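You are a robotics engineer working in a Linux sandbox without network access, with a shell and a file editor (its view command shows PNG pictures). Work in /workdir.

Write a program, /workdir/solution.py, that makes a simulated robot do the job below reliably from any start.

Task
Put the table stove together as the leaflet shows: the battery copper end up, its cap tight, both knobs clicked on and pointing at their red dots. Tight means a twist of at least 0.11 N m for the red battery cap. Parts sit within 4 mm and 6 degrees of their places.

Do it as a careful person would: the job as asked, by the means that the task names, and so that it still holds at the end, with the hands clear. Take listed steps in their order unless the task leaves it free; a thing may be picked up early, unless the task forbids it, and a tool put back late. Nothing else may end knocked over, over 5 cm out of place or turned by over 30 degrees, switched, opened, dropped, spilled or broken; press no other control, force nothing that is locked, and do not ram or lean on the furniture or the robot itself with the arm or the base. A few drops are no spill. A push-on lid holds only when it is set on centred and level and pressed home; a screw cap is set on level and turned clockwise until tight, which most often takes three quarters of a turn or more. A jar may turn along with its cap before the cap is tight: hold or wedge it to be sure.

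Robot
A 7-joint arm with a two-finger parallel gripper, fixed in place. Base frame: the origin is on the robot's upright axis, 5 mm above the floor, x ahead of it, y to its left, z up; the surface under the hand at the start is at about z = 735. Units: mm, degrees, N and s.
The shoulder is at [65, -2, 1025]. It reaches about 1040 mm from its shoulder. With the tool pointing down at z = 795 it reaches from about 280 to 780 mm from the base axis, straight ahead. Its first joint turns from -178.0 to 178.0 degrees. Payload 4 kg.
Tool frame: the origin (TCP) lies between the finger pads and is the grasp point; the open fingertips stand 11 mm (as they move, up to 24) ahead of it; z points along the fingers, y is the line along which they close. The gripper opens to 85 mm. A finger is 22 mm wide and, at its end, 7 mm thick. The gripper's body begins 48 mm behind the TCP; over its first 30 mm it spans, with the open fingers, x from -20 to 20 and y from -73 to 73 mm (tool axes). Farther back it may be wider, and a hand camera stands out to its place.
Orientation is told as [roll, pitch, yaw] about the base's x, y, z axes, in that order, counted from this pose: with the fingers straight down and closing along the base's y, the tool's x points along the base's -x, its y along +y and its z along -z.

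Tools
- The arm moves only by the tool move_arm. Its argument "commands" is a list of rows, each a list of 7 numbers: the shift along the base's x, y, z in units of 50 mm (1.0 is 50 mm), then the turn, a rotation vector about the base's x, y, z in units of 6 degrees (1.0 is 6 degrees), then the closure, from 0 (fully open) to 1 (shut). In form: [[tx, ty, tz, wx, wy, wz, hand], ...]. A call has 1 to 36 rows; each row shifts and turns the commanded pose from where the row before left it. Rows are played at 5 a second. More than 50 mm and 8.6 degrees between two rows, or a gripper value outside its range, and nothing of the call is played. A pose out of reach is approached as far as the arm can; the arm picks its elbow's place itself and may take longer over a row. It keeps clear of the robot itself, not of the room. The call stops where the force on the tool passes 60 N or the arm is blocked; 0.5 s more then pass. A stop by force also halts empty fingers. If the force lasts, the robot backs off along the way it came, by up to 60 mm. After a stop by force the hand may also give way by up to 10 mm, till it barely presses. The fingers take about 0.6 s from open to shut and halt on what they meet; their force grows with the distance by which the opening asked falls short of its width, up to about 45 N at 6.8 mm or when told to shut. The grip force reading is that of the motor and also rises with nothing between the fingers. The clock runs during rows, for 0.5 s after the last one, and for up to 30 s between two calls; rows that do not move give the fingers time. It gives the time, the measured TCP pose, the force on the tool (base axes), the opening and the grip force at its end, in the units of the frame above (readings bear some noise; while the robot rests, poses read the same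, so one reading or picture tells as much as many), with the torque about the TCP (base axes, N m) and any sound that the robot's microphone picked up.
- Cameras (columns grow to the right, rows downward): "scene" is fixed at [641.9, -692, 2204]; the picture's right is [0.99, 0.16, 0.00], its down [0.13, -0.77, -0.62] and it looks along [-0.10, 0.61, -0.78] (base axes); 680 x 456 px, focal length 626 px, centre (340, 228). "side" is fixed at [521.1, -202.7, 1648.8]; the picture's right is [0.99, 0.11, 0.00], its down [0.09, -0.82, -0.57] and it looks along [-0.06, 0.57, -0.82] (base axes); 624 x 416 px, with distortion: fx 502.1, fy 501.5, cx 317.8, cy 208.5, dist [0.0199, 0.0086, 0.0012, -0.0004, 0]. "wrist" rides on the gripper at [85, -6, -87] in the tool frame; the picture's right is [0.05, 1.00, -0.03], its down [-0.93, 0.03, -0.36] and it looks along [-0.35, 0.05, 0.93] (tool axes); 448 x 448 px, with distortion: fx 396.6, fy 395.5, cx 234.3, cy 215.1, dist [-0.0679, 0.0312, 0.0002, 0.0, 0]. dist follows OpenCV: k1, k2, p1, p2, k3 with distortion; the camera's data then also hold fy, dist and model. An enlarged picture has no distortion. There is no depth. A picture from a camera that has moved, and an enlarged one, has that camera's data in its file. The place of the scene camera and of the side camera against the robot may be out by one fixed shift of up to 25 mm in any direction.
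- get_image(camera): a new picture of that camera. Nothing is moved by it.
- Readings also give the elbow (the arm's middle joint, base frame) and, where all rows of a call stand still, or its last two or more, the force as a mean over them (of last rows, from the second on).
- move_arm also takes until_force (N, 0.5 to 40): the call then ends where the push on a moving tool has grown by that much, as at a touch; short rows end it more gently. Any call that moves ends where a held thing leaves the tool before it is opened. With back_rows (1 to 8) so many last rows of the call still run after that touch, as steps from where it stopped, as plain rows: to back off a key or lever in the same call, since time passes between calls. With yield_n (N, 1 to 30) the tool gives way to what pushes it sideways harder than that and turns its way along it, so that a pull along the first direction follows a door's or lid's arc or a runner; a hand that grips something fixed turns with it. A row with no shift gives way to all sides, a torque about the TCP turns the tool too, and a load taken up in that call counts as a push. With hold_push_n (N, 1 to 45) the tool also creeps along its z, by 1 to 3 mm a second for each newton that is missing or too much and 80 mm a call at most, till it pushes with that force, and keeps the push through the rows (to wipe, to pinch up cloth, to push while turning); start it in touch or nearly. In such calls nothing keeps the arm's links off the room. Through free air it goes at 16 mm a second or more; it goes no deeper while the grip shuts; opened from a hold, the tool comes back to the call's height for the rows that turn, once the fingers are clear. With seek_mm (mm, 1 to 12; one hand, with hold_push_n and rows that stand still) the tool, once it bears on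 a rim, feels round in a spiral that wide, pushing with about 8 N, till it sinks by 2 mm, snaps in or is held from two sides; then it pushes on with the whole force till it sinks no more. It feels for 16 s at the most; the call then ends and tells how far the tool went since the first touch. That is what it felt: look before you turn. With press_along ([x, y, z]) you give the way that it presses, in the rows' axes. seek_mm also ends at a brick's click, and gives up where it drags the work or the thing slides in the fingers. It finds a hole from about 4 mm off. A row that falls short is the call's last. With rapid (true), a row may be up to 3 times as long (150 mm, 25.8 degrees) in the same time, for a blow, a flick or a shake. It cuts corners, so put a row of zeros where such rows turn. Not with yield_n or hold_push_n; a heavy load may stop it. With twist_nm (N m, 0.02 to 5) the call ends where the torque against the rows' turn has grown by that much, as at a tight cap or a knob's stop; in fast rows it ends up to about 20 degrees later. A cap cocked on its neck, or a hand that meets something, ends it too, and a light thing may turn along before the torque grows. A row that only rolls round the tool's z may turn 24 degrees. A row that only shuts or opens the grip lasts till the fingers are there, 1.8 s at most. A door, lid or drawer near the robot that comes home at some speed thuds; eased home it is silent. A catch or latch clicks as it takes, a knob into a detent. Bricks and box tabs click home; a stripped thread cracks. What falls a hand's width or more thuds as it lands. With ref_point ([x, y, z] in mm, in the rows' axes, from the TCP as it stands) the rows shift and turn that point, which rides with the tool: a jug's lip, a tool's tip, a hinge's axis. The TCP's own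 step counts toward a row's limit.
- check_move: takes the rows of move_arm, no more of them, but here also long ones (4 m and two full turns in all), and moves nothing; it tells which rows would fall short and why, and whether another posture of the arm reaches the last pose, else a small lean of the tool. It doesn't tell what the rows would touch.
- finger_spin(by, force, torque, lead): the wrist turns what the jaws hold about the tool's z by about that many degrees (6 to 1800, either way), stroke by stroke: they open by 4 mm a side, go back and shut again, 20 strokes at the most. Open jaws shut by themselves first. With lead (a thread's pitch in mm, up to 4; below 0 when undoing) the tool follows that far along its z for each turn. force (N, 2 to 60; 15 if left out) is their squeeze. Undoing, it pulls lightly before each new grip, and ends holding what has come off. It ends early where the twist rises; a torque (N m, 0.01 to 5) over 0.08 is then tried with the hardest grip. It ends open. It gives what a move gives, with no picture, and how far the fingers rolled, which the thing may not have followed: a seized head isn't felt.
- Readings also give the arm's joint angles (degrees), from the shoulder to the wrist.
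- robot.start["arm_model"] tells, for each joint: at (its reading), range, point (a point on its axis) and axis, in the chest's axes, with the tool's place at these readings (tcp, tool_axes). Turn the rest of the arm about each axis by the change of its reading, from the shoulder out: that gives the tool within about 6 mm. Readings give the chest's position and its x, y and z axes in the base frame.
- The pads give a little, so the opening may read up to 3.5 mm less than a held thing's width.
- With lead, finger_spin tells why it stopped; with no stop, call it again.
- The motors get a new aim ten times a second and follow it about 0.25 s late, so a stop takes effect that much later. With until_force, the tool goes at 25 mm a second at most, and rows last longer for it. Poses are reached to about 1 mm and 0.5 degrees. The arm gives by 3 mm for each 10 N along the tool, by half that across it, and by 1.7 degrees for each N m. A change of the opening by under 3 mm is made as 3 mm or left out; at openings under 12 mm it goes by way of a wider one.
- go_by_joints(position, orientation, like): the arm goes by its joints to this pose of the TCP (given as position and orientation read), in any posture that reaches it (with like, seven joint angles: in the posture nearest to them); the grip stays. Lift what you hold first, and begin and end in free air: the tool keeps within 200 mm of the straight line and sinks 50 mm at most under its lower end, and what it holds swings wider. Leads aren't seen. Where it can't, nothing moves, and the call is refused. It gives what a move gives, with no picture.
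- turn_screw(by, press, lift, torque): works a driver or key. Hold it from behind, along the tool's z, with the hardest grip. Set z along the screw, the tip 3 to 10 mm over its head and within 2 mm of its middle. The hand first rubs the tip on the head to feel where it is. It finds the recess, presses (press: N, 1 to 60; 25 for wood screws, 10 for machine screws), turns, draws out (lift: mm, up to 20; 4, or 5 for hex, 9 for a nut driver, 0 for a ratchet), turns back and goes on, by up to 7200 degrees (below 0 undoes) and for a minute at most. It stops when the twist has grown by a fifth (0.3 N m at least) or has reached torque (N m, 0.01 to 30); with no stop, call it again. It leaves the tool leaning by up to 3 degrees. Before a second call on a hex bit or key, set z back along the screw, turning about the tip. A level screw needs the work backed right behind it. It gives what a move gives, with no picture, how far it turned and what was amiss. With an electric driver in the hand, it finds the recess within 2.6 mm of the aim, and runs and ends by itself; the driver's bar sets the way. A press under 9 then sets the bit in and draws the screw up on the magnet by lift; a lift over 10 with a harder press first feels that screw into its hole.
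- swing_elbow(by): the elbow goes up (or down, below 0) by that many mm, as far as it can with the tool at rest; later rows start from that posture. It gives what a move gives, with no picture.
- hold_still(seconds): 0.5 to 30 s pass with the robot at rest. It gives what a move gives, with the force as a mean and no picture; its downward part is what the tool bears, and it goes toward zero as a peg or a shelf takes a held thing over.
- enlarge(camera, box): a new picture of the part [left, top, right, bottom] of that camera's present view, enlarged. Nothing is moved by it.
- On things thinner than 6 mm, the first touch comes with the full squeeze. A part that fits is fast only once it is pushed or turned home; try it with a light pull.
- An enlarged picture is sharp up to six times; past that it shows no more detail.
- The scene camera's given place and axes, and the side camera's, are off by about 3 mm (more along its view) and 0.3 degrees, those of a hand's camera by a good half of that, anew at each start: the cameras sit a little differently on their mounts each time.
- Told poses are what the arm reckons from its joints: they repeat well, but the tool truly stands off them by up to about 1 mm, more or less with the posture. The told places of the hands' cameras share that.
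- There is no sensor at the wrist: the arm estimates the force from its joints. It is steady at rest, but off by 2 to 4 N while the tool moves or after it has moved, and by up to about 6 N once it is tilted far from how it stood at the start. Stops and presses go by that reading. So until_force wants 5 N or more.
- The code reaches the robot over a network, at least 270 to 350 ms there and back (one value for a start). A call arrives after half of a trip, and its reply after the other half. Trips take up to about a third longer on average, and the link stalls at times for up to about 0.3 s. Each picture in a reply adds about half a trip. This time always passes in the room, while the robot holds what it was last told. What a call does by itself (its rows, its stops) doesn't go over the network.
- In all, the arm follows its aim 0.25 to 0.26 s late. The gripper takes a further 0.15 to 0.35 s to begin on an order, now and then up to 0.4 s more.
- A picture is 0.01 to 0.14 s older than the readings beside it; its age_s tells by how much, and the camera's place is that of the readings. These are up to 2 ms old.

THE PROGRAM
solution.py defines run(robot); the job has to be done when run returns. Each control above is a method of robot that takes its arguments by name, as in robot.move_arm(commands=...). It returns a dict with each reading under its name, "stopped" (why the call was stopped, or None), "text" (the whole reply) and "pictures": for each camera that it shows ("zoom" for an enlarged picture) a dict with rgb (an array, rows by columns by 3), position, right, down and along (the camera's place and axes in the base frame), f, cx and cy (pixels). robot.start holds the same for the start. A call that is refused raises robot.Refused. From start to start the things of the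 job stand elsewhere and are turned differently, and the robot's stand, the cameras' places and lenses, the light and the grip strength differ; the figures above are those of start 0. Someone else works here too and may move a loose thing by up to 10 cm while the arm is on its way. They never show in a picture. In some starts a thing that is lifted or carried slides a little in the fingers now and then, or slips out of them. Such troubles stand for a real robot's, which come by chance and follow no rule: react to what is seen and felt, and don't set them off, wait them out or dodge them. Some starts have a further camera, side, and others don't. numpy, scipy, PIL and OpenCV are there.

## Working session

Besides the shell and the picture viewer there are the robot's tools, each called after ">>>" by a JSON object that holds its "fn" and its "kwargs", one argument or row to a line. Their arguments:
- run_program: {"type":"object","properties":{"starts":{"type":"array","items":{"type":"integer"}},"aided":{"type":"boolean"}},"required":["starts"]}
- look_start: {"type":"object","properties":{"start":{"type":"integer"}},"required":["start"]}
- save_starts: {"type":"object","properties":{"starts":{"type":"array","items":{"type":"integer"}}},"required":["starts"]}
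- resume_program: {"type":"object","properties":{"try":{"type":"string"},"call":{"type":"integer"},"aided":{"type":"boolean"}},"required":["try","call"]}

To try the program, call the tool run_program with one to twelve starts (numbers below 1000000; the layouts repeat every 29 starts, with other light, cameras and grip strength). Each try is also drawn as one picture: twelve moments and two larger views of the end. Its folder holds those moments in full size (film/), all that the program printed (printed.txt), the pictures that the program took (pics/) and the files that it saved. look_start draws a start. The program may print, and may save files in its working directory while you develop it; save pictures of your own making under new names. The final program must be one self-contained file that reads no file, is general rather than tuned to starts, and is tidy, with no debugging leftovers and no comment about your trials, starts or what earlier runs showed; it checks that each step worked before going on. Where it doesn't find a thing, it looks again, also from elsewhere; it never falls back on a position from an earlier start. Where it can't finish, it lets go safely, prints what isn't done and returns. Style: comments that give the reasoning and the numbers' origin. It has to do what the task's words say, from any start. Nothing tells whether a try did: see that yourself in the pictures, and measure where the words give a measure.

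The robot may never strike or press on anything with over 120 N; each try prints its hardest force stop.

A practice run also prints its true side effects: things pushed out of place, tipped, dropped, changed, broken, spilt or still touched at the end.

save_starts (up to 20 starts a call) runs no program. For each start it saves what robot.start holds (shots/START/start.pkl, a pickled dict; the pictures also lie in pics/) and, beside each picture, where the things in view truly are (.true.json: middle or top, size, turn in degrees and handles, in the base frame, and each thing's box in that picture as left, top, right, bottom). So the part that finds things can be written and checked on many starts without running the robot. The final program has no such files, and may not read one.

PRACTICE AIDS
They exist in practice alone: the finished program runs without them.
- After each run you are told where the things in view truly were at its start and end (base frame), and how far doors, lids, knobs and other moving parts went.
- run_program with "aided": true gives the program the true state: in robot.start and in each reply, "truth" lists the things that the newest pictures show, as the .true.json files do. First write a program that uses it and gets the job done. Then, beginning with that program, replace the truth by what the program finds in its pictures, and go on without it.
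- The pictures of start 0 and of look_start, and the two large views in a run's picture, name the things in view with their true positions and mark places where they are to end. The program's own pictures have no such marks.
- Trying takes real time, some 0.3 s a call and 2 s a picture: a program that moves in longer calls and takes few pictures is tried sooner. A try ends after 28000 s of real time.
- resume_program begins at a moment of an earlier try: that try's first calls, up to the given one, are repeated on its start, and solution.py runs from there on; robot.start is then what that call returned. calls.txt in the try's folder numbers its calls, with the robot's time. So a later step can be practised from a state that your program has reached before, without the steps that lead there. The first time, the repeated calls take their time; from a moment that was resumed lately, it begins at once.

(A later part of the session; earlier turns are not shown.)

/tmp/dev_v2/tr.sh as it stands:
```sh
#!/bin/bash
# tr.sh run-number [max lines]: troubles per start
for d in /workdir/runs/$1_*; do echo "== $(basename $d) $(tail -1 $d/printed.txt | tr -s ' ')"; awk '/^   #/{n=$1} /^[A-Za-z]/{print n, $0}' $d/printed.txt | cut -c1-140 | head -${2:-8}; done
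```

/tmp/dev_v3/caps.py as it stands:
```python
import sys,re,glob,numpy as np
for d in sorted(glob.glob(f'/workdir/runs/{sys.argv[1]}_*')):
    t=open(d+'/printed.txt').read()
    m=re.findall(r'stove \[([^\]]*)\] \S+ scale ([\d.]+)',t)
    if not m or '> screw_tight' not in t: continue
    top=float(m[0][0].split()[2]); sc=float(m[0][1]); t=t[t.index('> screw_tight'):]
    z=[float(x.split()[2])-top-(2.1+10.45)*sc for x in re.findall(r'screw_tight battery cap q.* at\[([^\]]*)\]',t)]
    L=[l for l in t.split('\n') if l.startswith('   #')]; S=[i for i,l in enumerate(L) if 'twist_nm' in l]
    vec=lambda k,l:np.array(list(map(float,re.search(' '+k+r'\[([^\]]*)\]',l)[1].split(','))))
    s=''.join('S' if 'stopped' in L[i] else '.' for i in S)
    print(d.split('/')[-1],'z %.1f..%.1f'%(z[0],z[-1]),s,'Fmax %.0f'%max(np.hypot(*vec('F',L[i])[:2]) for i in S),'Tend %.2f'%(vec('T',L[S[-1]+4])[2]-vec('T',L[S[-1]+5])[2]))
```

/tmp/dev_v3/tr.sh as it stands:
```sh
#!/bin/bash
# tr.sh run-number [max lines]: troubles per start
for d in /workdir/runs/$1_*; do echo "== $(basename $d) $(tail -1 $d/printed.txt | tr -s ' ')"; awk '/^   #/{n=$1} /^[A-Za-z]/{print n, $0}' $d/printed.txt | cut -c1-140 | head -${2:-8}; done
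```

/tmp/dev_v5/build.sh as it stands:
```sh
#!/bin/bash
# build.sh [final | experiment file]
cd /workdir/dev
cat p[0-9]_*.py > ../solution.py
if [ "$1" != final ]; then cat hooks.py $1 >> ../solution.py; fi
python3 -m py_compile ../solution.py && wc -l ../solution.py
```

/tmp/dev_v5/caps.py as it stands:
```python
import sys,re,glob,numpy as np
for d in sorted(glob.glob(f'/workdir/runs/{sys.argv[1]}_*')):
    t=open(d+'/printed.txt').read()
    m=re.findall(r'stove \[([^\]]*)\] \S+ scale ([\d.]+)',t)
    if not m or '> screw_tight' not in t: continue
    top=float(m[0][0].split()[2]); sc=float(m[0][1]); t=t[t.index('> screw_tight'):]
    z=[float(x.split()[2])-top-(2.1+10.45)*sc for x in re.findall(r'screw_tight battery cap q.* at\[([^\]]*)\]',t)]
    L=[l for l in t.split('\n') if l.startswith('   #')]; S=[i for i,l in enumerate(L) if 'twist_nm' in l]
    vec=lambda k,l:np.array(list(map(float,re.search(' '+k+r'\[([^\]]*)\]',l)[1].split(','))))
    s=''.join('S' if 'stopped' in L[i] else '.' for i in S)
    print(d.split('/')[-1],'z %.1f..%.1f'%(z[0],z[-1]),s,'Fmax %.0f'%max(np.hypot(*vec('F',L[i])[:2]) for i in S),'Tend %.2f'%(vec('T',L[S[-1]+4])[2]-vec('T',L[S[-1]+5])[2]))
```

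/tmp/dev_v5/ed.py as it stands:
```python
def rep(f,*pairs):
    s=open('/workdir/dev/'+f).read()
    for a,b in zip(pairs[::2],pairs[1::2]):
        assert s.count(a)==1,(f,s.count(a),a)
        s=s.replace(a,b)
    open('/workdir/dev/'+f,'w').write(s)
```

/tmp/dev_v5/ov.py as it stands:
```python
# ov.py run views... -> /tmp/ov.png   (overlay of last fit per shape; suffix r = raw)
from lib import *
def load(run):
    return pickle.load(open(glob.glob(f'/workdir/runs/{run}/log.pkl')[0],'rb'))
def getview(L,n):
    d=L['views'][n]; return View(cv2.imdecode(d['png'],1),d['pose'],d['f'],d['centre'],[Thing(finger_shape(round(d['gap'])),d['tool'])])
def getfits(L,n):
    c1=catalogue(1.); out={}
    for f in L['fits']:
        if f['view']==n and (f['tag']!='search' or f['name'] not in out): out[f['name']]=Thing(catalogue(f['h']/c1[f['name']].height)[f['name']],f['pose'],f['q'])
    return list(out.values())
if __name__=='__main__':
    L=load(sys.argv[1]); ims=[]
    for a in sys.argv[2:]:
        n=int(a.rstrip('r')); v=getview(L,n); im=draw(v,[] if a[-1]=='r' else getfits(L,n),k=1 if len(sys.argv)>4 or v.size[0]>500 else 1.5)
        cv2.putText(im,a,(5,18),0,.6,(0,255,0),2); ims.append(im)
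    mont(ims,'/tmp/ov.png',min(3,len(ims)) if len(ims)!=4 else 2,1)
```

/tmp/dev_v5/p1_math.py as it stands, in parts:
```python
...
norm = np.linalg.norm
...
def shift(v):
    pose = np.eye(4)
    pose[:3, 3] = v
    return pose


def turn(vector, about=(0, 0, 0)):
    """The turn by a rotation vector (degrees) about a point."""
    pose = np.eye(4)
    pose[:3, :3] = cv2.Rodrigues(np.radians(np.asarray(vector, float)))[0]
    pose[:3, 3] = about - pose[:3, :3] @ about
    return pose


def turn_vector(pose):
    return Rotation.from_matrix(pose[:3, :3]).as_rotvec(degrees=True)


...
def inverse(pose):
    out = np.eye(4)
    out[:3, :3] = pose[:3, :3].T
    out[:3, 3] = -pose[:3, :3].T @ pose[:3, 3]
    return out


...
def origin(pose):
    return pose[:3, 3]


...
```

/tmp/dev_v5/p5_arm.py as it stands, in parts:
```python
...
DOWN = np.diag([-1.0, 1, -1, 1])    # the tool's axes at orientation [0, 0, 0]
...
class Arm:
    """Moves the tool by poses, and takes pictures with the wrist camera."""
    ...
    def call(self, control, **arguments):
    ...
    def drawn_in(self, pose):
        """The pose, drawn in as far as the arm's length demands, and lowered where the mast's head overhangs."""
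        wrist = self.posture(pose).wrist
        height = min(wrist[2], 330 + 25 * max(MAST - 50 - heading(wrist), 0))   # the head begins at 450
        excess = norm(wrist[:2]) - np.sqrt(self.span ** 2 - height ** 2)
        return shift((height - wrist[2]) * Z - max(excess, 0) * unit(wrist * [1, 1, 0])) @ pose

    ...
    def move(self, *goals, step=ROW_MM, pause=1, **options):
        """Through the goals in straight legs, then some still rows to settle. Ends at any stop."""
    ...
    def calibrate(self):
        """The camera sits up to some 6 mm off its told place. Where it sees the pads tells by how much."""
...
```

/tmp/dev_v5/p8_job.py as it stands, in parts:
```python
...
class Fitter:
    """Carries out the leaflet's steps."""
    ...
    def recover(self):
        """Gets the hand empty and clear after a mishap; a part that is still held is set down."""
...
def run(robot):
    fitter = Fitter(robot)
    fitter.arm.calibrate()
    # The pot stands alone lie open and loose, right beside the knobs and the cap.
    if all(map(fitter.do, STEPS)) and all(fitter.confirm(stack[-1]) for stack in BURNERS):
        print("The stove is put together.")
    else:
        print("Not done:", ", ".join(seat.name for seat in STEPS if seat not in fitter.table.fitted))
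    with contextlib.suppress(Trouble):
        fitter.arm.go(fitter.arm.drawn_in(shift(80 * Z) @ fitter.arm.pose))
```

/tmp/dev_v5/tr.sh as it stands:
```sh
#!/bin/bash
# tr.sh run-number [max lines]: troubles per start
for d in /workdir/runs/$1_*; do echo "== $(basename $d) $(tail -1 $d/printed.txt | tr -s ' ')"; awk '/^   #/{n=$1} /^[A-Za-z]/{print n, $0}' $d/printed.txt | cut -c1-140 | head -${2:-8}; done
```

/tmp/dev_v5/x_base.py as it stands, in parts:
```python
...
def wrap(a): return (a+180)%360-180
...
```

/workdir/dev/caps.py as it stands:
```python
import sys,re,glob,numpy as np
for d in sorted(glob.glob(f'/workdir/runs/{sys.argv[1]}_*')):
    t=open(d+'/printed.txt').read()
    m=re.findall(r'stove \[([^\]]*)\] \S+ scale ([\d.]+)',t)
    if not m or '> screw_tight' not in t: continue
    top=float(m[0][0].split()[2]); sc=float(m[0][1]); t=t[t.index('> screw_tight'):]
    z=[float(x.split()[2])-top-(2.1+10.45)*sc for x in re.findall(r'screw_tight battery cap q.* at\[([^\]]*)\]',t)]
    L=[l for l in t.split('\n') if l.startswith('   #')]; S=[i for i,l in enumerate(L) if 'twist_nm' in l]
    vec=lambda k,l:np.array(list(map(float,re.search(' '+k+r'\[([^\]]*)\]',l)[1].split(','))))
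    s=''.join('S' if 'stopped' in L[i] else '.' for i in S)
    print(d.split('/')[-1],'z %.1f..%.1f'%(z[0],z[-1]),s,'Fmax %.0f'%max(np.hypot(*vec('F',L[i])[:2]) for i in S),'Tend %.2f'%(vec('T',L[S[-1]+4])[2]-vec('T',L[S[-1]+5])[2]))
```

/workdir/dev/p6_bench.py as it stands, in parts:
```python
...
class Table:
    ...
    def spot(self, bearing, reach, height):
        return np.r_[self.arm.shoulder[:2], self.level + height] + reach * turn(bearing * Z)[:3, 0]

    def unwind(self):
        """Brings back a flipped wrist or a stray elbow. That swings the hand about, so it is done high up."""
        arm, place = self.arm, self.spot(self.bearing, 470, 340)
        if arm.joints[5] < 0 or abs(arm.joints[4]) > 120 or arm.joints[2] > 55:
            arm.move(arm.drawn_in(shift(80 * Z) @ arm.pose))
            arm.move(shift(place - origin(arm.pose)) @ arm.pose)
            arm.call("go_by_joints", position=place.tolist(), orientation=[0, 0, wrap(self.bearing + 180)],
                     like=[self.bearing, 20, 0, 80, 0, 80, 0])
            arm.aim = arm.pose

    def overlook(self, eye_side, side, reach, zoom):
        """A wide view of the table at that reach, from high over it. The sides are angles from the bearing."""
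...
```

```bash
cd /workdir/dev && ./tr.sh 023; python3 caps.py 023; cut -c1-220 /workdir/runs/023_start111/printed.txt | head -50; cat /workdir/runs/023_start111/calls.txt | cut -c1-200
```

```text
== 023_start108  END calls 410 t 762.0 cpu 79 mem 447
#408 The stove is put together.
== 023_start109  END calls 404 t 750.2 cpu 75 mem 449
#402 The stove is put together.
== 023_start110  END calls 421 t 785.3 cpu 86 mem 472
#419 The stove is put together.
== 023_start111  END calls 24 t 28.6 cpu 1 mem 101
#4 drip bowl: the arm can't reach its goal
#6 drip bowl: the arm can't reach its goal
#8 drip bowl: the arm can't reach its goal
#10 drip bowl: the arm can't reach its goal
#12 drip bowl: the arm can't reach its goal
#14 drip bowl: the arm can't reach its goal
#16 drip bowl: the arm can't reach its goal
#18 drip bowl: the arm can't reach its goal
== 023_start112  END calls 407 t 742.5 cpu 80 mem 434
#405 The stove is put together.
== 023_start113  END calls 539 t 964.7 cpu 107 mem 593
#298 battery: the arm stopped in row 9: the held thing left the tool; the commanded pose is now the measured one
#315 battery: the arm stopped in row 15: the held thing left the tool; the commanded pose is now the measured one
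#339 battery: the battery wasn't found
#537 The stove is put together.
== 023_start114  END calls 432 t 828.7 cpu 101 mem 424
#267 knob: the knob is no longer where it was
#430 The stove is put together.
== 023_start115  END calls 418 t 778.8 cpu 76 mem 455
#416 The stove is put together.
023_start108 z 7.0..0.4 ..............SS Fmax 4 Tend 0.32
023_start109 z 5.4..0.1 ...........SS Fmax 3 Tend 0.11
023_start110 z 7.1..-0.2 ..............SSSS Fmax 5 Tend 0.49
023_start112 z 4.9..-0.0 ..........SSS Fmax 7 Tend 0.46
023_start113 z 6.0..-0.2 .............SSS Fmax 4 Tend 0.46
023_start114 z 6.6..0.0 ..............SSS Fmax 4 Tend 0.33
023_start115 z 7.0..0.2 ..............SSS Fmax 7 Tend 0.46
> calibrate #0
   #1 1.1 move_a n1  p[486.5, -43.4, 1076.4] o[0.0, 0.0, 0.1] F[-0.1, -0.1, -0.1] T[0.03, 0.0, -0.06] g45.1/0.0 j[-73  90 158]  
  calib [ 1.  -2.  -0.4]
> do drip bowl #2
   #3 4.6 move_a n26  p[508.5, -14.4, 1124.0] o[-7.0, -2.8, 46.4] F[-0.1, -0.1, -0.2] T[0.16, 0.0, -0.01] g85.3/0.0 j[-116  117  175]  {'out of reach, approached as far as the arm can': 'row 8 (row 8: joint 6, 7 at its e
   #4 5.6 move_a n18  p[507.9, -13.7, 1123.9] o[-7.0, -2.7, 46.8] F[0.1, 0.3, -1.5] T[0.15, 0.05, -0.02] g85.3/0.0 j[-116  117  176]  {'out of reach, approached as far as the arm can': 'row 1 (row 1: joint 6, 7 at its en
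drip bowl: the arm can't reach its goal
   #5 6.9 move_a n20  p[506.9, -13.0, 1123.7] o[-7.5, -2.6, 46.8] F[-0.6, 0.1, -1.8] T[-0.05, -0.16, -0.04] g85.3/0.0 j[-116  117  175]  {'out of reach, approached as far as the arm can': 'row 2 (row 2: joint 6, 7 at its
   #6 7.9 move_a n18  p[507.2, -11.5, 1123.6] o[-7.5, -2.7, 47.3] F[-0.4, -0.1, -2.2] T[0.03, -0.14, 0.0] g85.3/0.0 j[-116  117  176]  {'out of reach, approached as far as the arm can': 'row 1 (row 1: joint 6, 7 at its e
drip bowl: the arm can't reach its goal
   #7 9.2 move_a n20  p[506.7, -10.6, 1123.9] o[-7.5, -2.7, 47.8] F[-1.0, 1.4, -2.2] T[-0.17, -0.03, -0.08] g85.3/0.1 j[-116  117  176]  {'out of reach, approached as far as the arm can': 'row 2 (row 2: joint 6, 7 at its
   #8 10.3 move_a n18  p[506.1, -9.8, 1123.3] o[-8.1, -3.1, 47.8] F[-1.2, 0.6, -0.9] T[0.02, -0.07, -0.02] g85.3/0.0 j[-117  117  175]  {'out of reach, approached as far as the arm can': 'row 1 (row 1: joint 6, 7 at its 
drip bowl: the arm can't reach its goal
   #9 11.5 move_a n20  p[506.0, -9.7, 1123.3] o[-8.1, -3.0, 48.3] F[-0.7, 0.4, -0.7] T[0.07, -0.06, -0.12] g85.3/0.1 j[-118  117  175]  {'out of reach, approached as far as the arm can': 'row 2 (row 2: joint 6, 7 at its 
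   #10 12.5 move_a n17  p[505.6, -8.7, 1123.6] o[-8.1, -3.0, 48.8] F[-0.2, -1.1, -1.6] T[0.34, -0.03, -0.14] g85.3/0.0 j[-118  117  176]  {'out of reach, approached as far as the arm can': 'row 1 (row 1: joint 6, 7 at it
drip bowl: the arm can't reach its goal
   #11 13.8 move_a n19  p[504.7, -8.1, 1123.7] o[-8.6, -2.9, 48.9] F[-0.4, -1.1, -0.9] T[0.25, 0.02, 0.11] g85.3/0.1 j[-118  117  175]  {'out of reach, approached as far as the arm can': 'row 2 (row 2: joint 6, 7 at its 
   #12 14.8 move_a n17  p[505.3, -6.4, 1122.2] o[-8.6, -2.9, 49.4] F[-1.8, 0.3, -1.5] T[0.02, -0.4, 0.16] g85.3/0.1 j[-118  117  176]  {'out of reach, approached as far as the arm can': 'row 1 (row 1: joint 6, 7 at its e
drip bowl: the arm can't reach its goal
   #13 16.1 move_a n19  p[504.6, -6.0, 1122.6] o[-8.7, -3.5, 49.8] F[-1.4, -0.5, -1.0] T[0.08, -0.17, -0.07] g85.3/0.1 j[-118  117  176]  {'out of reach, approached as far as the arm can': 'row 2 (row 2: joint 6, 7 at it
   #14 17.2 move_a n17  p[503.4, -5.0, 1122.8] o[-9.2, -3.3, 49.9] F[-0.6, -0.6, -2.0] T[0.3, -0.21, 0.07] g85.3/0.1 j[-119  118  175]  {'out of reach, approached as far as the arm can': 'row 1 (row 1: joint 6, 7 at its 
drip bowl: the arm can't reach its goal
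   #15 18.5 move_a n19  p[503.2, -4.3, 1122.5] o[-9.1, -3.3, 50.4] F[-0.7, -0.8, -1.0] T[0.29, -0.22, 0.08] g85.3/0.1 j[-119  117  175]  {'out of reach, approached as far as the arm can': 'row 2 (row 2: joint 6, 7 at its
   #16 19.6 move_a n17  p[503.1, -3.6, 1122.7] o[-9.2, -3.3, 50.4] F[-0.8, 1.1, -0.3] T[-0.03, -0.13, -0.08] g85.3/0.1 j[-119  117  175]  {'out of reach, approached as far as the arm can': 'row 1 (row 1: joint 6, 7 at it
drip bowl: the arm can't reach its goal
   #17 20.8 move_a n19  p[502.6, -2.6, 1122.7] o[-9.7, -3.2, 50.9] F[-0.9, -1.0, -0.7] T[0.27, -0.05, -0.08] g85.3/0.0 j[-119  117  175]  {'out of reach, approached as far as the arm can': 'row 2 (row 2: joint 6, 7 at it
   #18 21.9 move_a n17  p[502.5, -1.3, 1121.7] o[-9.6, -3.2, 51.4] F[0.0, -2.0, -0.1] T[0.48, -0.02, -0.08] g85.3/0.0 j[-119  117  176]  {'out of reach, approached as far as the arm can': 'row 1 (row 1: joint 6, 7 at its
drip bowl: the arm can't reach its goal
   #19 23.1 move_a n19  p[501.8, -0.8, 1121.6] o[-9.8, -3.7, 51.4] F[0.6, -1.1, -1.3] T[0.27, 0.03, -0.12] g85.3/0.0 j[-119  117  175]  {'out of reach, approached as far as the arm can': 'row 2 (row 2: joint 6, 7 at its 
   #20 24.1 move_a n17  p[501.3, 0.4, 1121.8] o[-10.3, -3.6, 51.9] F[-1.1, -0.1, -1.4] T[0.22, -0.26, -0.05] g85.3/0.0 j[-119  117  175]  {'out of reach, approached as far as the arm can': 'row 1 (row 1: joint 6, 7 at it
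drip bowl: the arm can't reach its goal
   #21 25.5 move_a n19  p[500.6, 0.8, 1121.6] o[-10.2, -3.6, 52.4] F[-2.1, 0.2, -1.2] T[0.15, -0.41, -0.12] g85.3/0.1 j[-120  117  175]  {'out of reach, approached as far as the arm can': 'row 2 (row 2: joint 6, 7 at its
   #22 26.5 move_a n17  p[500.6, 0.8, 1121.8] o[-10.3, -3.6, 52.4] F[-2.1, 0.2, -1.2] T[0.15, -0.41, -0.12] g85.3/0.1 j[-120  117  175]  {'out of reach, approached as far as the arm can': 'row 1 (row 1: joint 6, 7 at its
drip bowl: the arm can't reach its goal
Not done: drip bowl, drip bowl, large burner head, small burner head, large flame ring, small flame ring, large burner lid, small burner lid, pot stand, pot stand, knob, knob, battery, battery cap
   #23 27.5 move_a n3  p[499.5, 2.5, 1125.8] o[-10.3, -3.6, 52.4] F[-1.8, -0.2, -1.0] T[0.06, -0.28, -0.2] g85.3/0.2 j[-120  118  175]  {'out of reach, approached as far as the arm can': 'row 1 (row 1: joint 6, 7 at its 
   #24 28.6 move_a n3  p[498.8, 3.1, 1130.1] o[-10.9, -3.9, 52.5] F[-1.2, 0.9, -2.6] T[0.03, -0.22, -0.15] g85.3/0.1 j[-120  118  175]  {'out of reach, approached as far as the arm can': 'row 1 (row 1: joint 6, 7 at its 
                                                                                                                                                                                                                            
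 END calls 24 t 28.6 cpu 1 mem 101
1 1.1 s move_arm
2 1.4 s enlarge
3 4.6 s move_arm
4 5.6 s move_arm
5 6.9 s move_arm
6 7.9 s move_arm
7 9.2 s move_arm
8 10.3 s move_arm
9 11.5 s move_arm
10 12.5 s move_arm
11 13.8 s move_arm
12 14.8 s move_arm
13 16.1 s move_arm
14 17.2 s move_arm
15 18.5 s move_arm
16 19.6 s move_arm
17 20.8 s move_arm
18 21.9 s move_arm
19 23.1 s move_arm
20 24.1 s move_arm
21 25.5 s move_arm
22 26.5 s move_arm
23 27.5 s move_arm
24 28.6 s move_arm
```

>>> {"fn": "save_starts", "kwargs": {
  "starts": [111,200,201,202,203,204,205,206,207,208,209,210,211,212,213,214,215,216,217,218]
}}

```text
shots/111: start.pkl, pics/000_scene.true.json, pics/000_wrist.true.json, pics/000_side.true.json
shots/200: start.pkl, pics/000_scene.true.json, pics/000_wrist.true.json, pics/000_side.true.json
shots/201: start.pkl, pics/000_scene.true.json, pics/000_wrist.true.json, pics/000_side.true.json
shots/202: start.pkl, pics/000_scene.true.json, pics/000_wrist.true.json, pics/000_side.true.json
shots/203: start.pkl, pics/000_scene.true.json, pics/000_wrist.true.json, pics/000_side.true.json
shots/204: start.pkl, pics/000_scene.true.json, pics/000_wrist.true.json, pics/000_side.true.json
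shots/205: start.pkl, pics/000_scene.true.json, pics/000_wrist.true.json, pics/000_side.true.json
shots/206: start.pkl, pics/000_scene.true.json, pics/000_wrist.true.json, pics/000_side.true.json
shots/207: start.pkl, pics/000_scene.true.json, pics/000_wrist.true.json, pics/000_side.true.json
shots/208: start.pkl, pics/000_scene.true.json, pics/000_wrist.true.json, pics/000_side.true.json
shots/209: start.pkl, pics/000_scene.true.json, pics/000_wrist.true.json, pics/000_side.true.json
shots/210: start.pkl, pics/000_scene.true.json, pics/000_wrist.true.json, pics/000_side.true.json
shots/211: start.pkl, pics/000_scene.true.json, pics/000_wrist.true.json, pics/000_side.true.json
shots/212: start.pkl, pics/000_scene.true.json, pics/000_wrist.true.json, pics/000_side.true.json
shots/213: start.pkl, pics/000_scene.true.json, pics/000_wrist.true.json, pics/000_side.true.json
shots/214: start.pkl, pics/000_scene.true.json, pics/000_wrist.true.json, pics/000_side.true.json
shots/215: start.pkl, pics/000_scene.true.json, pics/000_wrist.true.json, pics/000_side.true.json
shots/216: start.pkl, pics/000_scene.true.json, pics/000_wrist.true.json, pics/000_side.true.json
shots/217: start.pkl, pics/000_scene.true.json, pics/000_wrist.true.json, pics/000_side.true.json
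shots/218: start.pkl, pics/000_scene.true.json, pics/000_wrist.true.json, pics/000_side.true.json
```

>>> {"fn": "save_starts", "kwargs": {
  "starts": [219,220,221,222,223,224,225,226,227,228,229,230,231,232,233,234,235,236,237,238]
}}

```text
shots/219: start.pkl, pics/000_scene.true.json, pics/000_wrist.true.json, pics/000_side.true.json
shots/220: start.pkl, pics/000_scene.true.json, pics/000_wrist.true.json, pics/000_side.true.json
shots/221: start.pkl, pics/000_scene.true.json, pics/000_wrist.true.json, pics/000_side.true.json
shots/222: start.pkl, pics/000_scene.true.json, pics/000_wrist.true.json, pics/000_side.true.json
shots/223: start.pkl, pics/000_scene.true.json, pics/000_wrist.true.json, pics/000_side.true.json
shots/224: start.pkl, pics/000_scene.true.json, pics/000_wrist.true.json, pics/000_side.true.json
shots/225: start.pkl, pics/000_scene.true.json, pics/000_wrist.true.json, pics/000_side.true.json
shots/226: start.pkl, pics/000_scene.true.json, pics/000_wrist.true.json, pics/000_side.true.json
shots/227: start.pkl, pics/000_scene.true.json, pics/000_wrist.true.json, pics/000_side.true.json
shots/228: start.pkl, pics/000_scene.true.json, pics/000_wrist.true.json, pics/000_side.true.json
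shots/229: start.pkl, pics/000_scene.true.json, pics/000_wrist.true.json, pics/000_side.true.json
shots/230: start.pkl, pics/000_scene.true.json, pics/000_wrist.true.json, pics/000_side.true.json
shots/231: start.pkl, pics/000_scene.true.json, pics/000_wrist.true.json, pics/000_side.true.json
shots/232: start.pkl, pics/000_scene.true.json, pics/000_wrist.true.json, pics/000_side.true.json
shots/233: start.pkl, pics/000_scene.true.json, pics/000_wrist.true.json, pics/000_side.true.json
shots/234: start.pkl, pics/000_scene.true.json, pics/000_wrist.true.json, pics/000_side.true.json
shots/235: start.pkl, pics/000_scene.true.json, pics/000_wrist.true.json, pics/000_side.true.json
shots/236: start.pkl, pics/000_scene.true.json, pics/000_wrist.true.json, pics/000_side.true.json
shots/237: start.pkl, pics/000_scene.true.json, pics/000_wrist.true.json, pics/000_side.true.json
shots/238: start.pkl, pics/000_scene.true.json, pics/000_wrist.true.json, pics/000_side.true.json
```

>>> {"fn": "save_starts", "kwargs": {
  "starts": [239,240,241,242,243,244,245,246,247,248,249,250,251,252,253,254,255,256,257,258]
}}

```text
shots/239: start.pkl, pics/000_scene.true.json, pics/000_wrist.true.json, pics/000_side.true.json
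shots/240: start.pkl, pics/000_scene.true.json, pics/000_wrist.true.json, pics/000_side.true.json
shots/241: start.pkl, pics/000_scene.true.json, pics/000_wrist.true.json, pics/000_side.true.json
shots/242: start.pkl, pics/000_scene.true.json, pics/000_wrist.true.json, pics/000_side.true.json
shots/243: start.pkl, pics/000_scene.true.json, pics/000_wrist.true.json, pics/000_side.true.json
shots/244: start.pkl, pics/000_scene.true.json, pics/000_wrist.true.json, pics/000_side.true.json
shots/245: start.pkl, pics/000_scene.true.json, pics/000_wrist.true.json, pics/000_side.true.json
shots/246: start.pkl, pics/000_scene.true.json, pics/000_wrist.true.json, pics/000_side.true.json
shots/247: start.pkl, pics/000_scene.true.json, pics/000_wrist.true.json, pics/000_side.true.json
shots/248: start.pkl, pics/000_scene.true.json, pics/000_wrist.true.json, pics/000_side.true.json
shots/249: start.pkl, pics/000_scene.true.json, pics/000_wrist.true.json, pics/000_side.true.json
shots/250: start.pkl, pics/000_scene.true.json, pics/000_wrist.true.json, pics/000_side.true.json
shots/251: start.pkl, pics/000_scene.true.json, pics/000_wrist.true.json, pics/000_side.true.json
shots/252: start.pkl, pics/000_scene.true.json, pics/000_wrist.true.json, pics/000_side.true.json
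shots/253: start.pkl, pics/000_scene.true.json, pics/000_wrist.true.json, pics/000_side.true.json
shots/254: start.pkl, pics/000_scene.true.json, pics/000_wrist.true.json, pics/000_side.true.json
shots/255: start.pkl, pics/000_scene.true.json, pics/000_wrist.true.json, pics/000_side.true.json
shots/256: start.pkl, pics/000_scene.true.json, pics/000_wrist.true.json, pics/000_side.true.json
shots/257: start.pkl, pics/000_scene.true.json, pics/000_wrist.true.json, pics/000_side.true.json
shots/258: start.pkl, pics/000_scene.true.json, pics/000_wrist.true.json, pics/000_side.true.json
```

```bash
cd /workdir/dev && export OMP_NUM_THREADS=1 OPENBLAS_NUM_THREADS=1 && cat > st.py <<'E'
from lf import *
import os
S=sorted(int(x) for x in os.listdir('/workdir/shots') if x.isdigit())
for s in sorted(S,key=lambda s:(s%29,s)):
    class R: pass
    r=R(); r.start=pickle.load(open(f'/workdir/shots/{s}/start.pkl','rb')); F=Fitter(r)
    print(s%29,s,np.round(r.start['position']).astype(int),*[int(x) for x in r.start['orientation'] if abs(x)>.5],np.round(r.start['joint angles']).astype(int),'b%.0f'%F.table.bearing)
E
python3 st.py | tr -s ' '; python3 -c "
import pickle; s=pickle.load(open('/workdir/shots/111/start.pkl','rb')); print(s['arm_model']); print(s['elbow'])"
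```

```text
0 0 [ 190 419 1000] [ 72 20 0 90 0 70 108] b49
0 29 [ 3 377 1060] [98 10 -1 93 0 77 82] b52
0 58 [ 147 436 1080] [ 81 18 3 78 -1 84 102] b48
0 203 [ 442 124 1073] [-26 24 -65 86 22 84 140] b51
0 232 [ 527 131 1009] [-13 34 -49 79 25 79 144] b49
1 1 [ 464 59 1058] [-31 23 -58 87 20 81 152] b39
1 30 [ 394 166 1004] [ -9 17 -45 101 13 68 140] b46
1 59 [ 204 383 1025] [ 68 15 -1 93 0 72 111] b42
1 204 [ 142 466 1002] [78 24 -2 83 1 72 99] b43
1 233 [ 268 362 1071] [ 58 15 -3 84 1 81 119] b40
2 2 [ 372 269 1104] [ 41 14 0 80 0 86 140] b61
2 31 [ -26 376 1096] [ 88 11 -18 86 3 84 74] b55
2 205 [ 277 378 1025] [ 58 19 -2 88 1 74 120] b54
2 234 [ 97 410 1033] [83 15 -2 91 0 74 95] b52
3 3 [ 79 442 1085] [87 18 0 78 0 84 92] b42
3 206 [ 359 250 1102] [ 28 11 -15 84 3 85 138] b43
3 235 [ 88 366 1075] [85 8 0 93 0 80 94] b45
4 4 [ 463 -130 1015] [ 12 20 41 93 -14 73 -148] b37
4 207 [ 459 -29 1061] [123 -43 81 91 43 95 140] b34
4 236 [ 437 -56 1096] [115 -38 79 89 38 98 147] b25
5 5 [ 460 25 1065] [-45 42 -94 87 42 95 134] b52
5 208 [ 491 -1 1064] [131 -43 87 85 43 96 140] b44
5 237 [ 449 150 1103] [-14 21 -53 78 17 88 143] b32
6 6 [ 501 -211 1043] [ -4 27 35 76 -15 82 -141] b21
6 209 [ 445 -115 1057] [ 3 13 26 90 -6 78 -157] b27
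6 238 [ 540 68 1017] [-22 35 -54 78 28 81 149] b30
7 7 [ 459 30 1111] [-44 33 -86 80 34 97 142] b45
7 210 [ 154 465 1021] [ 78 24 -1 80 0 76 101] b39
7 239 [ 127 442 1075] [ 88 19 10 79 -3 83 102] b48
8 8 [ 417 193 1094] [ 5 15 -31 82 8 85 144] b21
8 211 [ 458 18 1071] [129 -41 82 90 41 95 136] b19
8 240 [ 480 24 1085] [-40 31 -74 80 30 90 149] b14
9 9 [ 291 239 1123] [ 45 2 -1 90 0 88 134] b50
9 212 [ 254 362 1103] [ 59 13 -4 80 1 86 118] b54
9 241 [ 75 453 1059] [87 20 -1 80 0 80 92] b48
10 10 [ 422 182 1033] [ -1 18 -37 91 11 74 142] b41
10 213 [ 328 322 1086] [ 50 15 0 82 0 84 130] b39
10 242 [ 77 368 1100] [86 8 -2 88 0 84 93] b39
11 11 [ 430 144 1085] [-20 20 -59 85 18 85 141] b49
11 214 [ 421 184 1073] [ 2 16 -33 86 9 81 144] b46
11 243 [ 233 356 1049] [ 62 12 -2 92 0 76 116] b47
12 12 [ 366 278 1041] [ 36 15 -7 90 2 75 136] b24
12 215 [ 446 132 1096] [-21 22 -58 81 18 87 143] b28
12 244 [ 375 251 1126] [ 37 12 -2 78 1 90 141] b35
13 13 [ 257 274 1119] [ 54 3 0 90 0 87 126] b34
13 216 [ 376 13 1125] [-109 -26 -74 90 -25 97 -146] b23
13 245 [ 437 -142 1102] [ -1 12 25 83 -5 86 -154] b19
14 14 [ 543 36 1005] [-27 36 -56 80 30 80 151] b41
14 217 [ 480 -9 1084] [-46 32 -77 81 31 91 152] b33
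14 246 [ 464 213 1036] [ 6 25 -34 81 14 78 140] b39
15 15 [ 75 412 1037] [87 15 -1 90 0 74 92] b63
15 218 [ 217 406 1087] [ 67 17 -2 79 1 84 111] b61
15 247 [ 414 79 1107] [-44 24 -84 87 24 90 141] b62
16 16 [ 213 426 1067] [ 72 20 3 79 -1 82 111] b39
16 219 [ 457 46 1111] [-42 33 -87 80 34 97 140] b32
16 248 [ 444 121 1098] [-22 20 -56 82 16 87 146] b38
17 17 [ 246 388 1067] [ 62 17 -3 83 1 80 115] b41
17 220 [ 406 100 1107] [-40 22 -81 87 22 90 140] b46
17 249 [ 442 124 1047] [-25 24 -63 90 22 80 140] b53
18 18 [ 155 342 1106] [ 74 6 0 89 0 85 106] b53
18 221 [ 307 306 1022] [ 50 13 -1 96 0 71 129] b52
18 250 [ 380 178 1087] [ -4 11 -40 90 7 82 144] b56
19 19 [ 93 464 1024] [84 23 -2 82 1 75 94] b55
19 222 [ 430 164 1104] [ 1 15 -30 81 7 86 149] b58
19 251 [ 51 416 1074] [90 15 -1 84 0 81 89] b53
20 20 [ -25 376 1111] [ 87 11 -20 83 4 87 74] b55
20 223 [ 416 196 1064] [ 3 17 -35 87 10 80 142] b55
20 252 [ -1 460 1030] [94 22 -5 82 2 76 81] b55
21 21 [ 129 354 1116] [ 78 6 -1 87 0 87 101] b36
21 224 [ 106 426 1053] [83 17 -1 85 0 78 96] b34
21 253 [ 392 240 1110] [ 29 14 -9 79 2 87 142] b29
22 22 [ 452 171 1070] [ -8 22 -46 82 16 83 142] b56
22 225 [ 451 88 1028] [-31 26 -64 92 24 77 144] b49
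22 254 [ 150 345 1115] [ 75 6 0 88 0 86 105] b52
23 23 [ 50 373 1084] [91 9 -1 90 0 81 88] b62
23 226 [ 346 267 1005] [ 37 14 -8 98 2 68 135] b57
23 255 [ 450 93 1092] [-31 24 -68 83 23 88 144] b60
24 24 [ 459 291 1050] [ 30 26 -10 72 4 82 140] b32
24 111 [ 486 -44 1076] [-48 32 -73 80 31 90 158] b38
24 227 [ 543 -33 1013] [ 22 29 43 81 -20 78 -159] b25
24 256 [ 437 142 1084] [-23 24 -65 84 21 86 138] b45
25 25 [ 435 -64 1094] [ 20 10 36 88 -6 84 -163] b31
25 228 [ 461 32 1052] [132 -44 82 92 44 94 131] b35
25 257 [ 456 296 1075] [ 30 26 -11 68 5 86 140] b37
26 26 [ 487 175 1034] [ -4 27 -42 80 18 79 142] b44
26 200 [ 5 460 1000] [96 23 -1 86 0 71 83] b50
26 229 [ 181 422 1019] [ 73 19 0 88 0 73 106] b52
26 258 [ 320 290 1018] [ 42 13 -7 97 2 70 130] b45
27 27 [ 215 406 1091] [ 68 17 -2 78 1 85 110] b22
27 201 [ 237 394 1029] [ 65 18 -1 88 0 74 114] b29
27 230 [ 448 104 1058] [-34 42 -93 88 42 93 123] b22
28 28 [ 236 394 1070] [ 64 17 -2 82 1 81 114] b48
28 202 [ 458 46 1078] [-42 39 -92 85 40 95 134] b46
28 231 [ 180 434 1072] [ 75 19 0 78 0 83 106] b48
{'at': [-48.17, 32.05, -73.24, 80.16, 30.58, 89.62, 157.6], 'range': [[-175.0, 175.0], [-126.0, 126.0], [-175.0, 175.0], [2.0, 145.0], [-175.0, 175.0], [-117.0, 117.0], [-175.0, 175.0]], 'point': [[60.0, 0.0, -128.4], [56.0, -3.6, 0.0], [125.7, -91.0, 178.3], [198.1, -169.1, 359.9], [388.6, -84.4, 361.9], [486.4, -43.7, 361.2], [486.5, -43.7, 193.8]], 'axis': [[0.0, 0.0, 1.0], [0.7451, 0.6669, 0.0], [-0.354, 0.3954, -0.8475], [-0.3264, 0.797, 0.5082], [-0.9241, -0.3822, 0.006], [-0.3822, 0.9241, -0.0007], [-0.0008, 0.0004, 1.0]], 'slides': [False, False, False, False, False, False, False], 'tcp': [486.6, -43.7, 51.7], 'tool_axes': [[-1.0, -0.0013, -0.0008], [-0.0013, 1.0, -0.0004], [0.0008, -0.0004, -1.0]]}
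[198.0, -169.0, 1385.3]
```

View /workdir/shots/111/pics/000_scene.png

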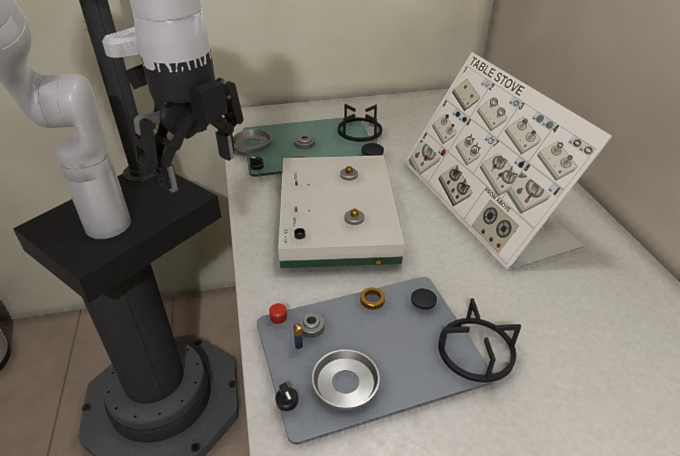

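```bash
cd /workdir/dev && export OMP_NUM_THREADS=1 OPENBLAS_NUM_THREADS=1 && cat > st2.py <<'E'
from lf import *
import os
from scipy.optimize import least_squares
S=sorted(int(x) for x in os.listdir('/workdir/shots') if x.isdigit())
def fk(st,q):
    m=st['arm_model']; T=np.eye(4)
    for a,p,ax,v in zip(m['at'],m['point'],m['axis'],q): T=T@turn(np.array(ax)*(v-a),np.array(p))
    P=shift(m['tcp']); P[:3,:3]=np.array(m['tool_axes']).T
    return shift(st['chest position'])@T@P
for s in S:
    class R: pass
    r=R(); st=r.start=pickle.load(open(f'/workdir/shots/{s}/start.pkl','rb')); F=Fitter(r); t=F.table; q0=np.array(st['joint angles'])
    if abs(q0[2])<70 and q0[1]>0 and q0[2]<30 and q0[0]<92: continue
    out=[]
    for reach in (330,400,470):
        goal=shift(t.spot(t.bearing,reach,340))@turn((t.bearing+180)*Z)@DOWN
        like=np.array([t.bearing,20,0,80,0,80,0])
        q=least_squares(lambda q:np.r_[origin(fk(st,q))-origin(goal),5*turn_vector(fk(st,q)@inverse(goal)),.01*(q-like)],like).x
        P=np.array([origin(fk(st,q0+(q-q0)*u)) for u in np.linspace(0,1,41)]); d=P[-1]-P[0]
        u=np.clip((P-P[0])@d/(d@d),0,1); dev=norm(P-P[0]-u[:,None]*d,axis=1).max(); rad=norm((P-F.arm.shoulder)[:,:2],axis=1)
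        out.append('dev%4.0f sink%3.0f r%3.0f..%3.0f'%(dev,min(P[0,2],P[-1,2])-P[:,2].min(),rad.min(),rad.max()))
    print(s,q0.round().astype(int)[[0,1,2,6]],' | '.join(out))
print(q.round())
E
python3 st2.py | tr -s ' '
```

```text
4 [ 12 20 41 -148] dev 47 sink 0 r330..423 | dev 47 sink 0 r400..423 | dev 51 sink 0 r423..470
5 [-45 42 -94 134] dev 52 sink 40 r330..400 | dev 53 sink 44 r379..400 | dev 55 sink 45 r400..470
6 [ -4 27 35 -141] dev 44 sink 0 r330..488 | dev 39 sink 0 r400..488 | dev 39 sink 0 r470..488
7 [-44 33 -86 142] dev 39 sink 20 r330..400 | dev 38 sink 23 r391..400 | dev 39 sink 23 r400..470
25 [ 20 10 36 -163] dev 24 sink 0 r330..380 | dev 25 sink 0 r380..400 | dev 30 sink 0 r380..470
29 [98 10 -1 82] dev 31 sink 0 r330..381 | dev 32 sink 0 r381..400 | dev 40 sink 0 r381..470
111 [-48 32 -73 158] dev 38 sink 23 r330..429 | dev 36 sink 26 r400..429 | dev 37 sink 27 r429..470
200 [96 23 -1 83] dev 42 sink 0 r330..463 | dev 39 sink 0 r400..463 | dev 40 sink 0 r463..470
202 [-42 39 -92 134] dev 46 sink 43 r330..401 | dev 48 sink 46 r383..401 | dev 48 sink 47 r401..470
207 [123 -43 81 140] dev 122 sink 0 r306..400 | dev 147 sink 0 r333..400 | dev 177 sink 0 r351..470
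208 [131 -43 87 140] dev 133 sink 0 r316..431 | dev 160 sink 0 r346..431 | dev 191 sink 0 r365..470
211 [129 -41 82 136] dev 121 sink 0 r309..399 | dev 147 sink 0 r336..400 | dev 176 sink 0 r354..470
216 [-109 -26 -74 -146] dev 57 sink 0 r288..330 | dev 64 sink 0 r304..400 | dev 83 sink 0 r312..470
217 [-46 32 -77 152] dev 33 sink 26 r330..420 | dev 32 sink 29 r399..420 | dev 33 sink 29 r420..470
219 [-42 33 -87 140] dev 33 sink 20 r330..400 | dev 34 sink 23 r390..400 | dev 36 sink 24 r400..470
220 [-40 22 -81 140] dev 28 sink 14 r330..360 | dev 26 sink 14 r360..400 | dev 26 sink 11 r360..470
227 [ 22 29 43 -159] dev 23 sink 0 r330..484 | dev 19 sink 0 r400..484 | dev 18 sink 0 r470..484
228 [132 -44 82 131] dev 126 sink 0 r307..402 | dev 152 sink 0 r335..402 | dev 183 sink 0 r353..470
230 [-34 42 -93 123] dev 49 sink 36 r330..402 | dev 55 sink 40 r381..402 | dev 53 sink 41 r402..470
236 [115 -38 79 147] dev 105 sink 0 r305..381 | dev 128 sink 0 r329..400 | dev 156 sink 0 r345..470
240 [-40 31 -74 149] dev 26 sink 22 r330..421 | dev 27 sink 25 r399..421 | dev 29 sink 25 r421..470
247 [-44 24 -84 141] dev 41 sink 16 r330..362 | dev 41 sink 16 r362..400 | dev 44 sink 14 r362..470
252 [94 22 -5 81] dev 36 sink 0 r330..464 | dev 32 sink 0 r400..464 | dev 33 sink 0 r464..470
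[55. 22. 0. 73. -0. 85. 0.]
```

```bash
cd /workdir/dev && grep -l "go_by" /workdir/runs/*/printed.txt | head; grep -h -B1 "go_by" /workdir/runs/*/printed.txt | cut -c1-330 | sed 's/F\[.*g[0-9]/ g/' | head -20; grep -h "refused" /workdir/runs/*/printed.txt | cut -c1-300 | sort | uniq -c | head
```

```text
/workdir/runs/019_start15/printed.txt
/workdir/runs/019_start23/printed.txt
/workdir/runs/020_start24/printed.txt
   #41 66.1 move_a n6  p[233.1, 437.3, 1073.7] o[0.0, -0.2, -60.2]  g5.0/0.1 j[20 85 58]  
   #42 80.1 go_by_ n0 {'position': [232.8141121119268, 437.0758316985353, 1073.4817310925691], 'orientation': [0, 0, np.float64(-171.57319932983233)], 'like': [np.float64(68.42680067016767), 20, 0, 80, 170, -80, 0]} p[233.3, 437.2, 1073.4] o[0.1, -0.1, -171.5]  g5.0/0.0 j[ 40 -86 134]  
--
   #44 83.1 move_a n3  p[232.2, 436.7, 1073.4] o[0.1, -0.1, -171.5]  g5.0/0.0 j[ 40 -86 134]  
   #45 95.6 go_by_ n0 {'position': [232.8141121119268, 437.0758316985353, 1073.4817310925691], 'orientation': [0, 0, np.float64(-111.57319932983233)], 'like': [np.float64(68.42680067016767), 20, 0, 80, 0, 80, 0]} p[232.7, 436.8, 1073.8] o[-0.1, 0.0, -111.5]  g5.0/0.1 j[ 0 84  0]  
--
   #41 66.4 move_a n8  p[268.0, 421.2, 1074.3] o[0.2, 0.3, -60.1]  g5.1/0.1 j[ 7 84 59]  
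   #42 79.5 go_by_ n0 {'position': [268.07947086763545, 421.6296309034817, 1074.0423056043983], 'orientation': [0, 0, np.float64(-176.27770263505556)], 'like': [np.float64(63.7222973649444), 20, 0, 80, 170, -80, 0]} p[268.1, 421.3, 1074.3] o[0.1, 0.2, -176.4]  g5.1/0.1 j[ 40 -86 134]  
--
   #44 82.4 move_a n3  p[268.1, 422.1, 1073.5] o[0.1, 0.1, -176.4]  g5.1/0.0 j[ 40 -86 134]  
   #45 96.1 go_by_ n0 {'position': [268.07947086763545, 421.6296309034817, 1074.0423056043983], 'orientation': [0, 0, np.float64(-116.27770263505556)], 'like': [np.float64(63.7222973649444), 20, 0, 80, 0, 80, 0]} p[268.3, 421.7, 1074.2] o[-0.1, 0.2, -116.3]  g5.1/0.0 j[-1 84  0]  
--
   #707 1692.6 move_a n9  p[506.5, 9.0, 1004.0] o[43.2, 28.6, -115.6]  g7.2/0.0 j[   7   11 -132]  {'out of reach, approached as far as the arm can': 'row 2 (row 2: joint 5 at its end (1 is at the shoulder); short by 44.0 mm and 0.0 degrees)'}
   #708 1703.9 go_by_ n0 {'position': [422.1543803721955, 299.23142672476314, 1081.8754629768264], 'orientation': [0, 0, np.float64(-140.44078320870943)], 'like': [np.float64(39.55921679129057), 20, 0, 80, 0, 80, 0]} p[422.5, 299.1, 1082.0] o[0.0, 0.2, -140.4]  g7.2/0.1 j[-1 85  0]  
```

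```bash
cd /workdir/dev && python3 - <<'E'
from ed import rep
rep('p6_bench.py','''    def unwind(self):
        """Brings back a flipped wrist or a stray elbow. That swings the hand about, so it is done high up."""
        arm, place = self.arm, self.spot(self.bearing, 470, 340)
        if arm.joints[5] < 0 or abs(arm.joints[4]) > 120 or arm.joints[2] > 55:
            arm.move(arm.drawn_in(shift(80 * Z) @ arm.pose))
            arm.move(shift(place - origin(arm.pose)) @ arm.pose)
            arm.call("go_by_joints", position=place.tolist(), orientation=[0, 0, wrap(self.bearing + 180)],
                     like=[self.bearing, 20, 0, 80, 0, 80, 0])
            arm.aim = arm.pose
''','''    def straighten(self):
        """To the posture that Arm.posture reckons with: elbow up, nothing flipped, the last joint amid its range."""
        self.arm.call("go_by_joints", position=self.spot(self.bearing, 430, 370).tolist(),
                      orientation=[0, 0, wrap(self.bearing + 180)], like=[self.bearing, 20, 0, 80, 0, 80, 0])
        self.arm.aim = self.arm.pose

    def unwind(self):
        """Brings back a flipped wrist or a stray elbow. That swings the hand about, so it is done high up."""
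        arm = self.arm
        if arm.joints[5] < 0 or abs(arm.joints[4]) > 120 or abs(arm.joints[2]) > 55:
            arm.move(arm.drawn_in(shift(80 * Z) @ arm.pose))
            arm.move(shift(self.spot(self.bearing, 430, 370) - origin(arm.pose)) @ arm.pose)
            self.straighten()
''')
rep('p8_job.py','''    fitter.arm.calibrate()
''','''    fitter.arm.calibrate()
    with contextlib.suppress(Trouble):  # each step's attempts see to a posture that is still awkward
        fitter.table.straighten()
''')
E
cat > e6.py <<'E'
def experiment(robot):
    fitter = Fitter(robot)
    fitter.arm.calibrate()
    try: fitter.table.straighten()
    except Trouble as e: print(e)
    print('JOINTS', fitter.arm.joints)
    fitter.recover()
    fitter.table.overlook(-29, -42, 590, 2)
    print('JOINTS', fitter.arm.joints)
E
./build.sh e6.py
```

```text
1753 ../solution.py
```

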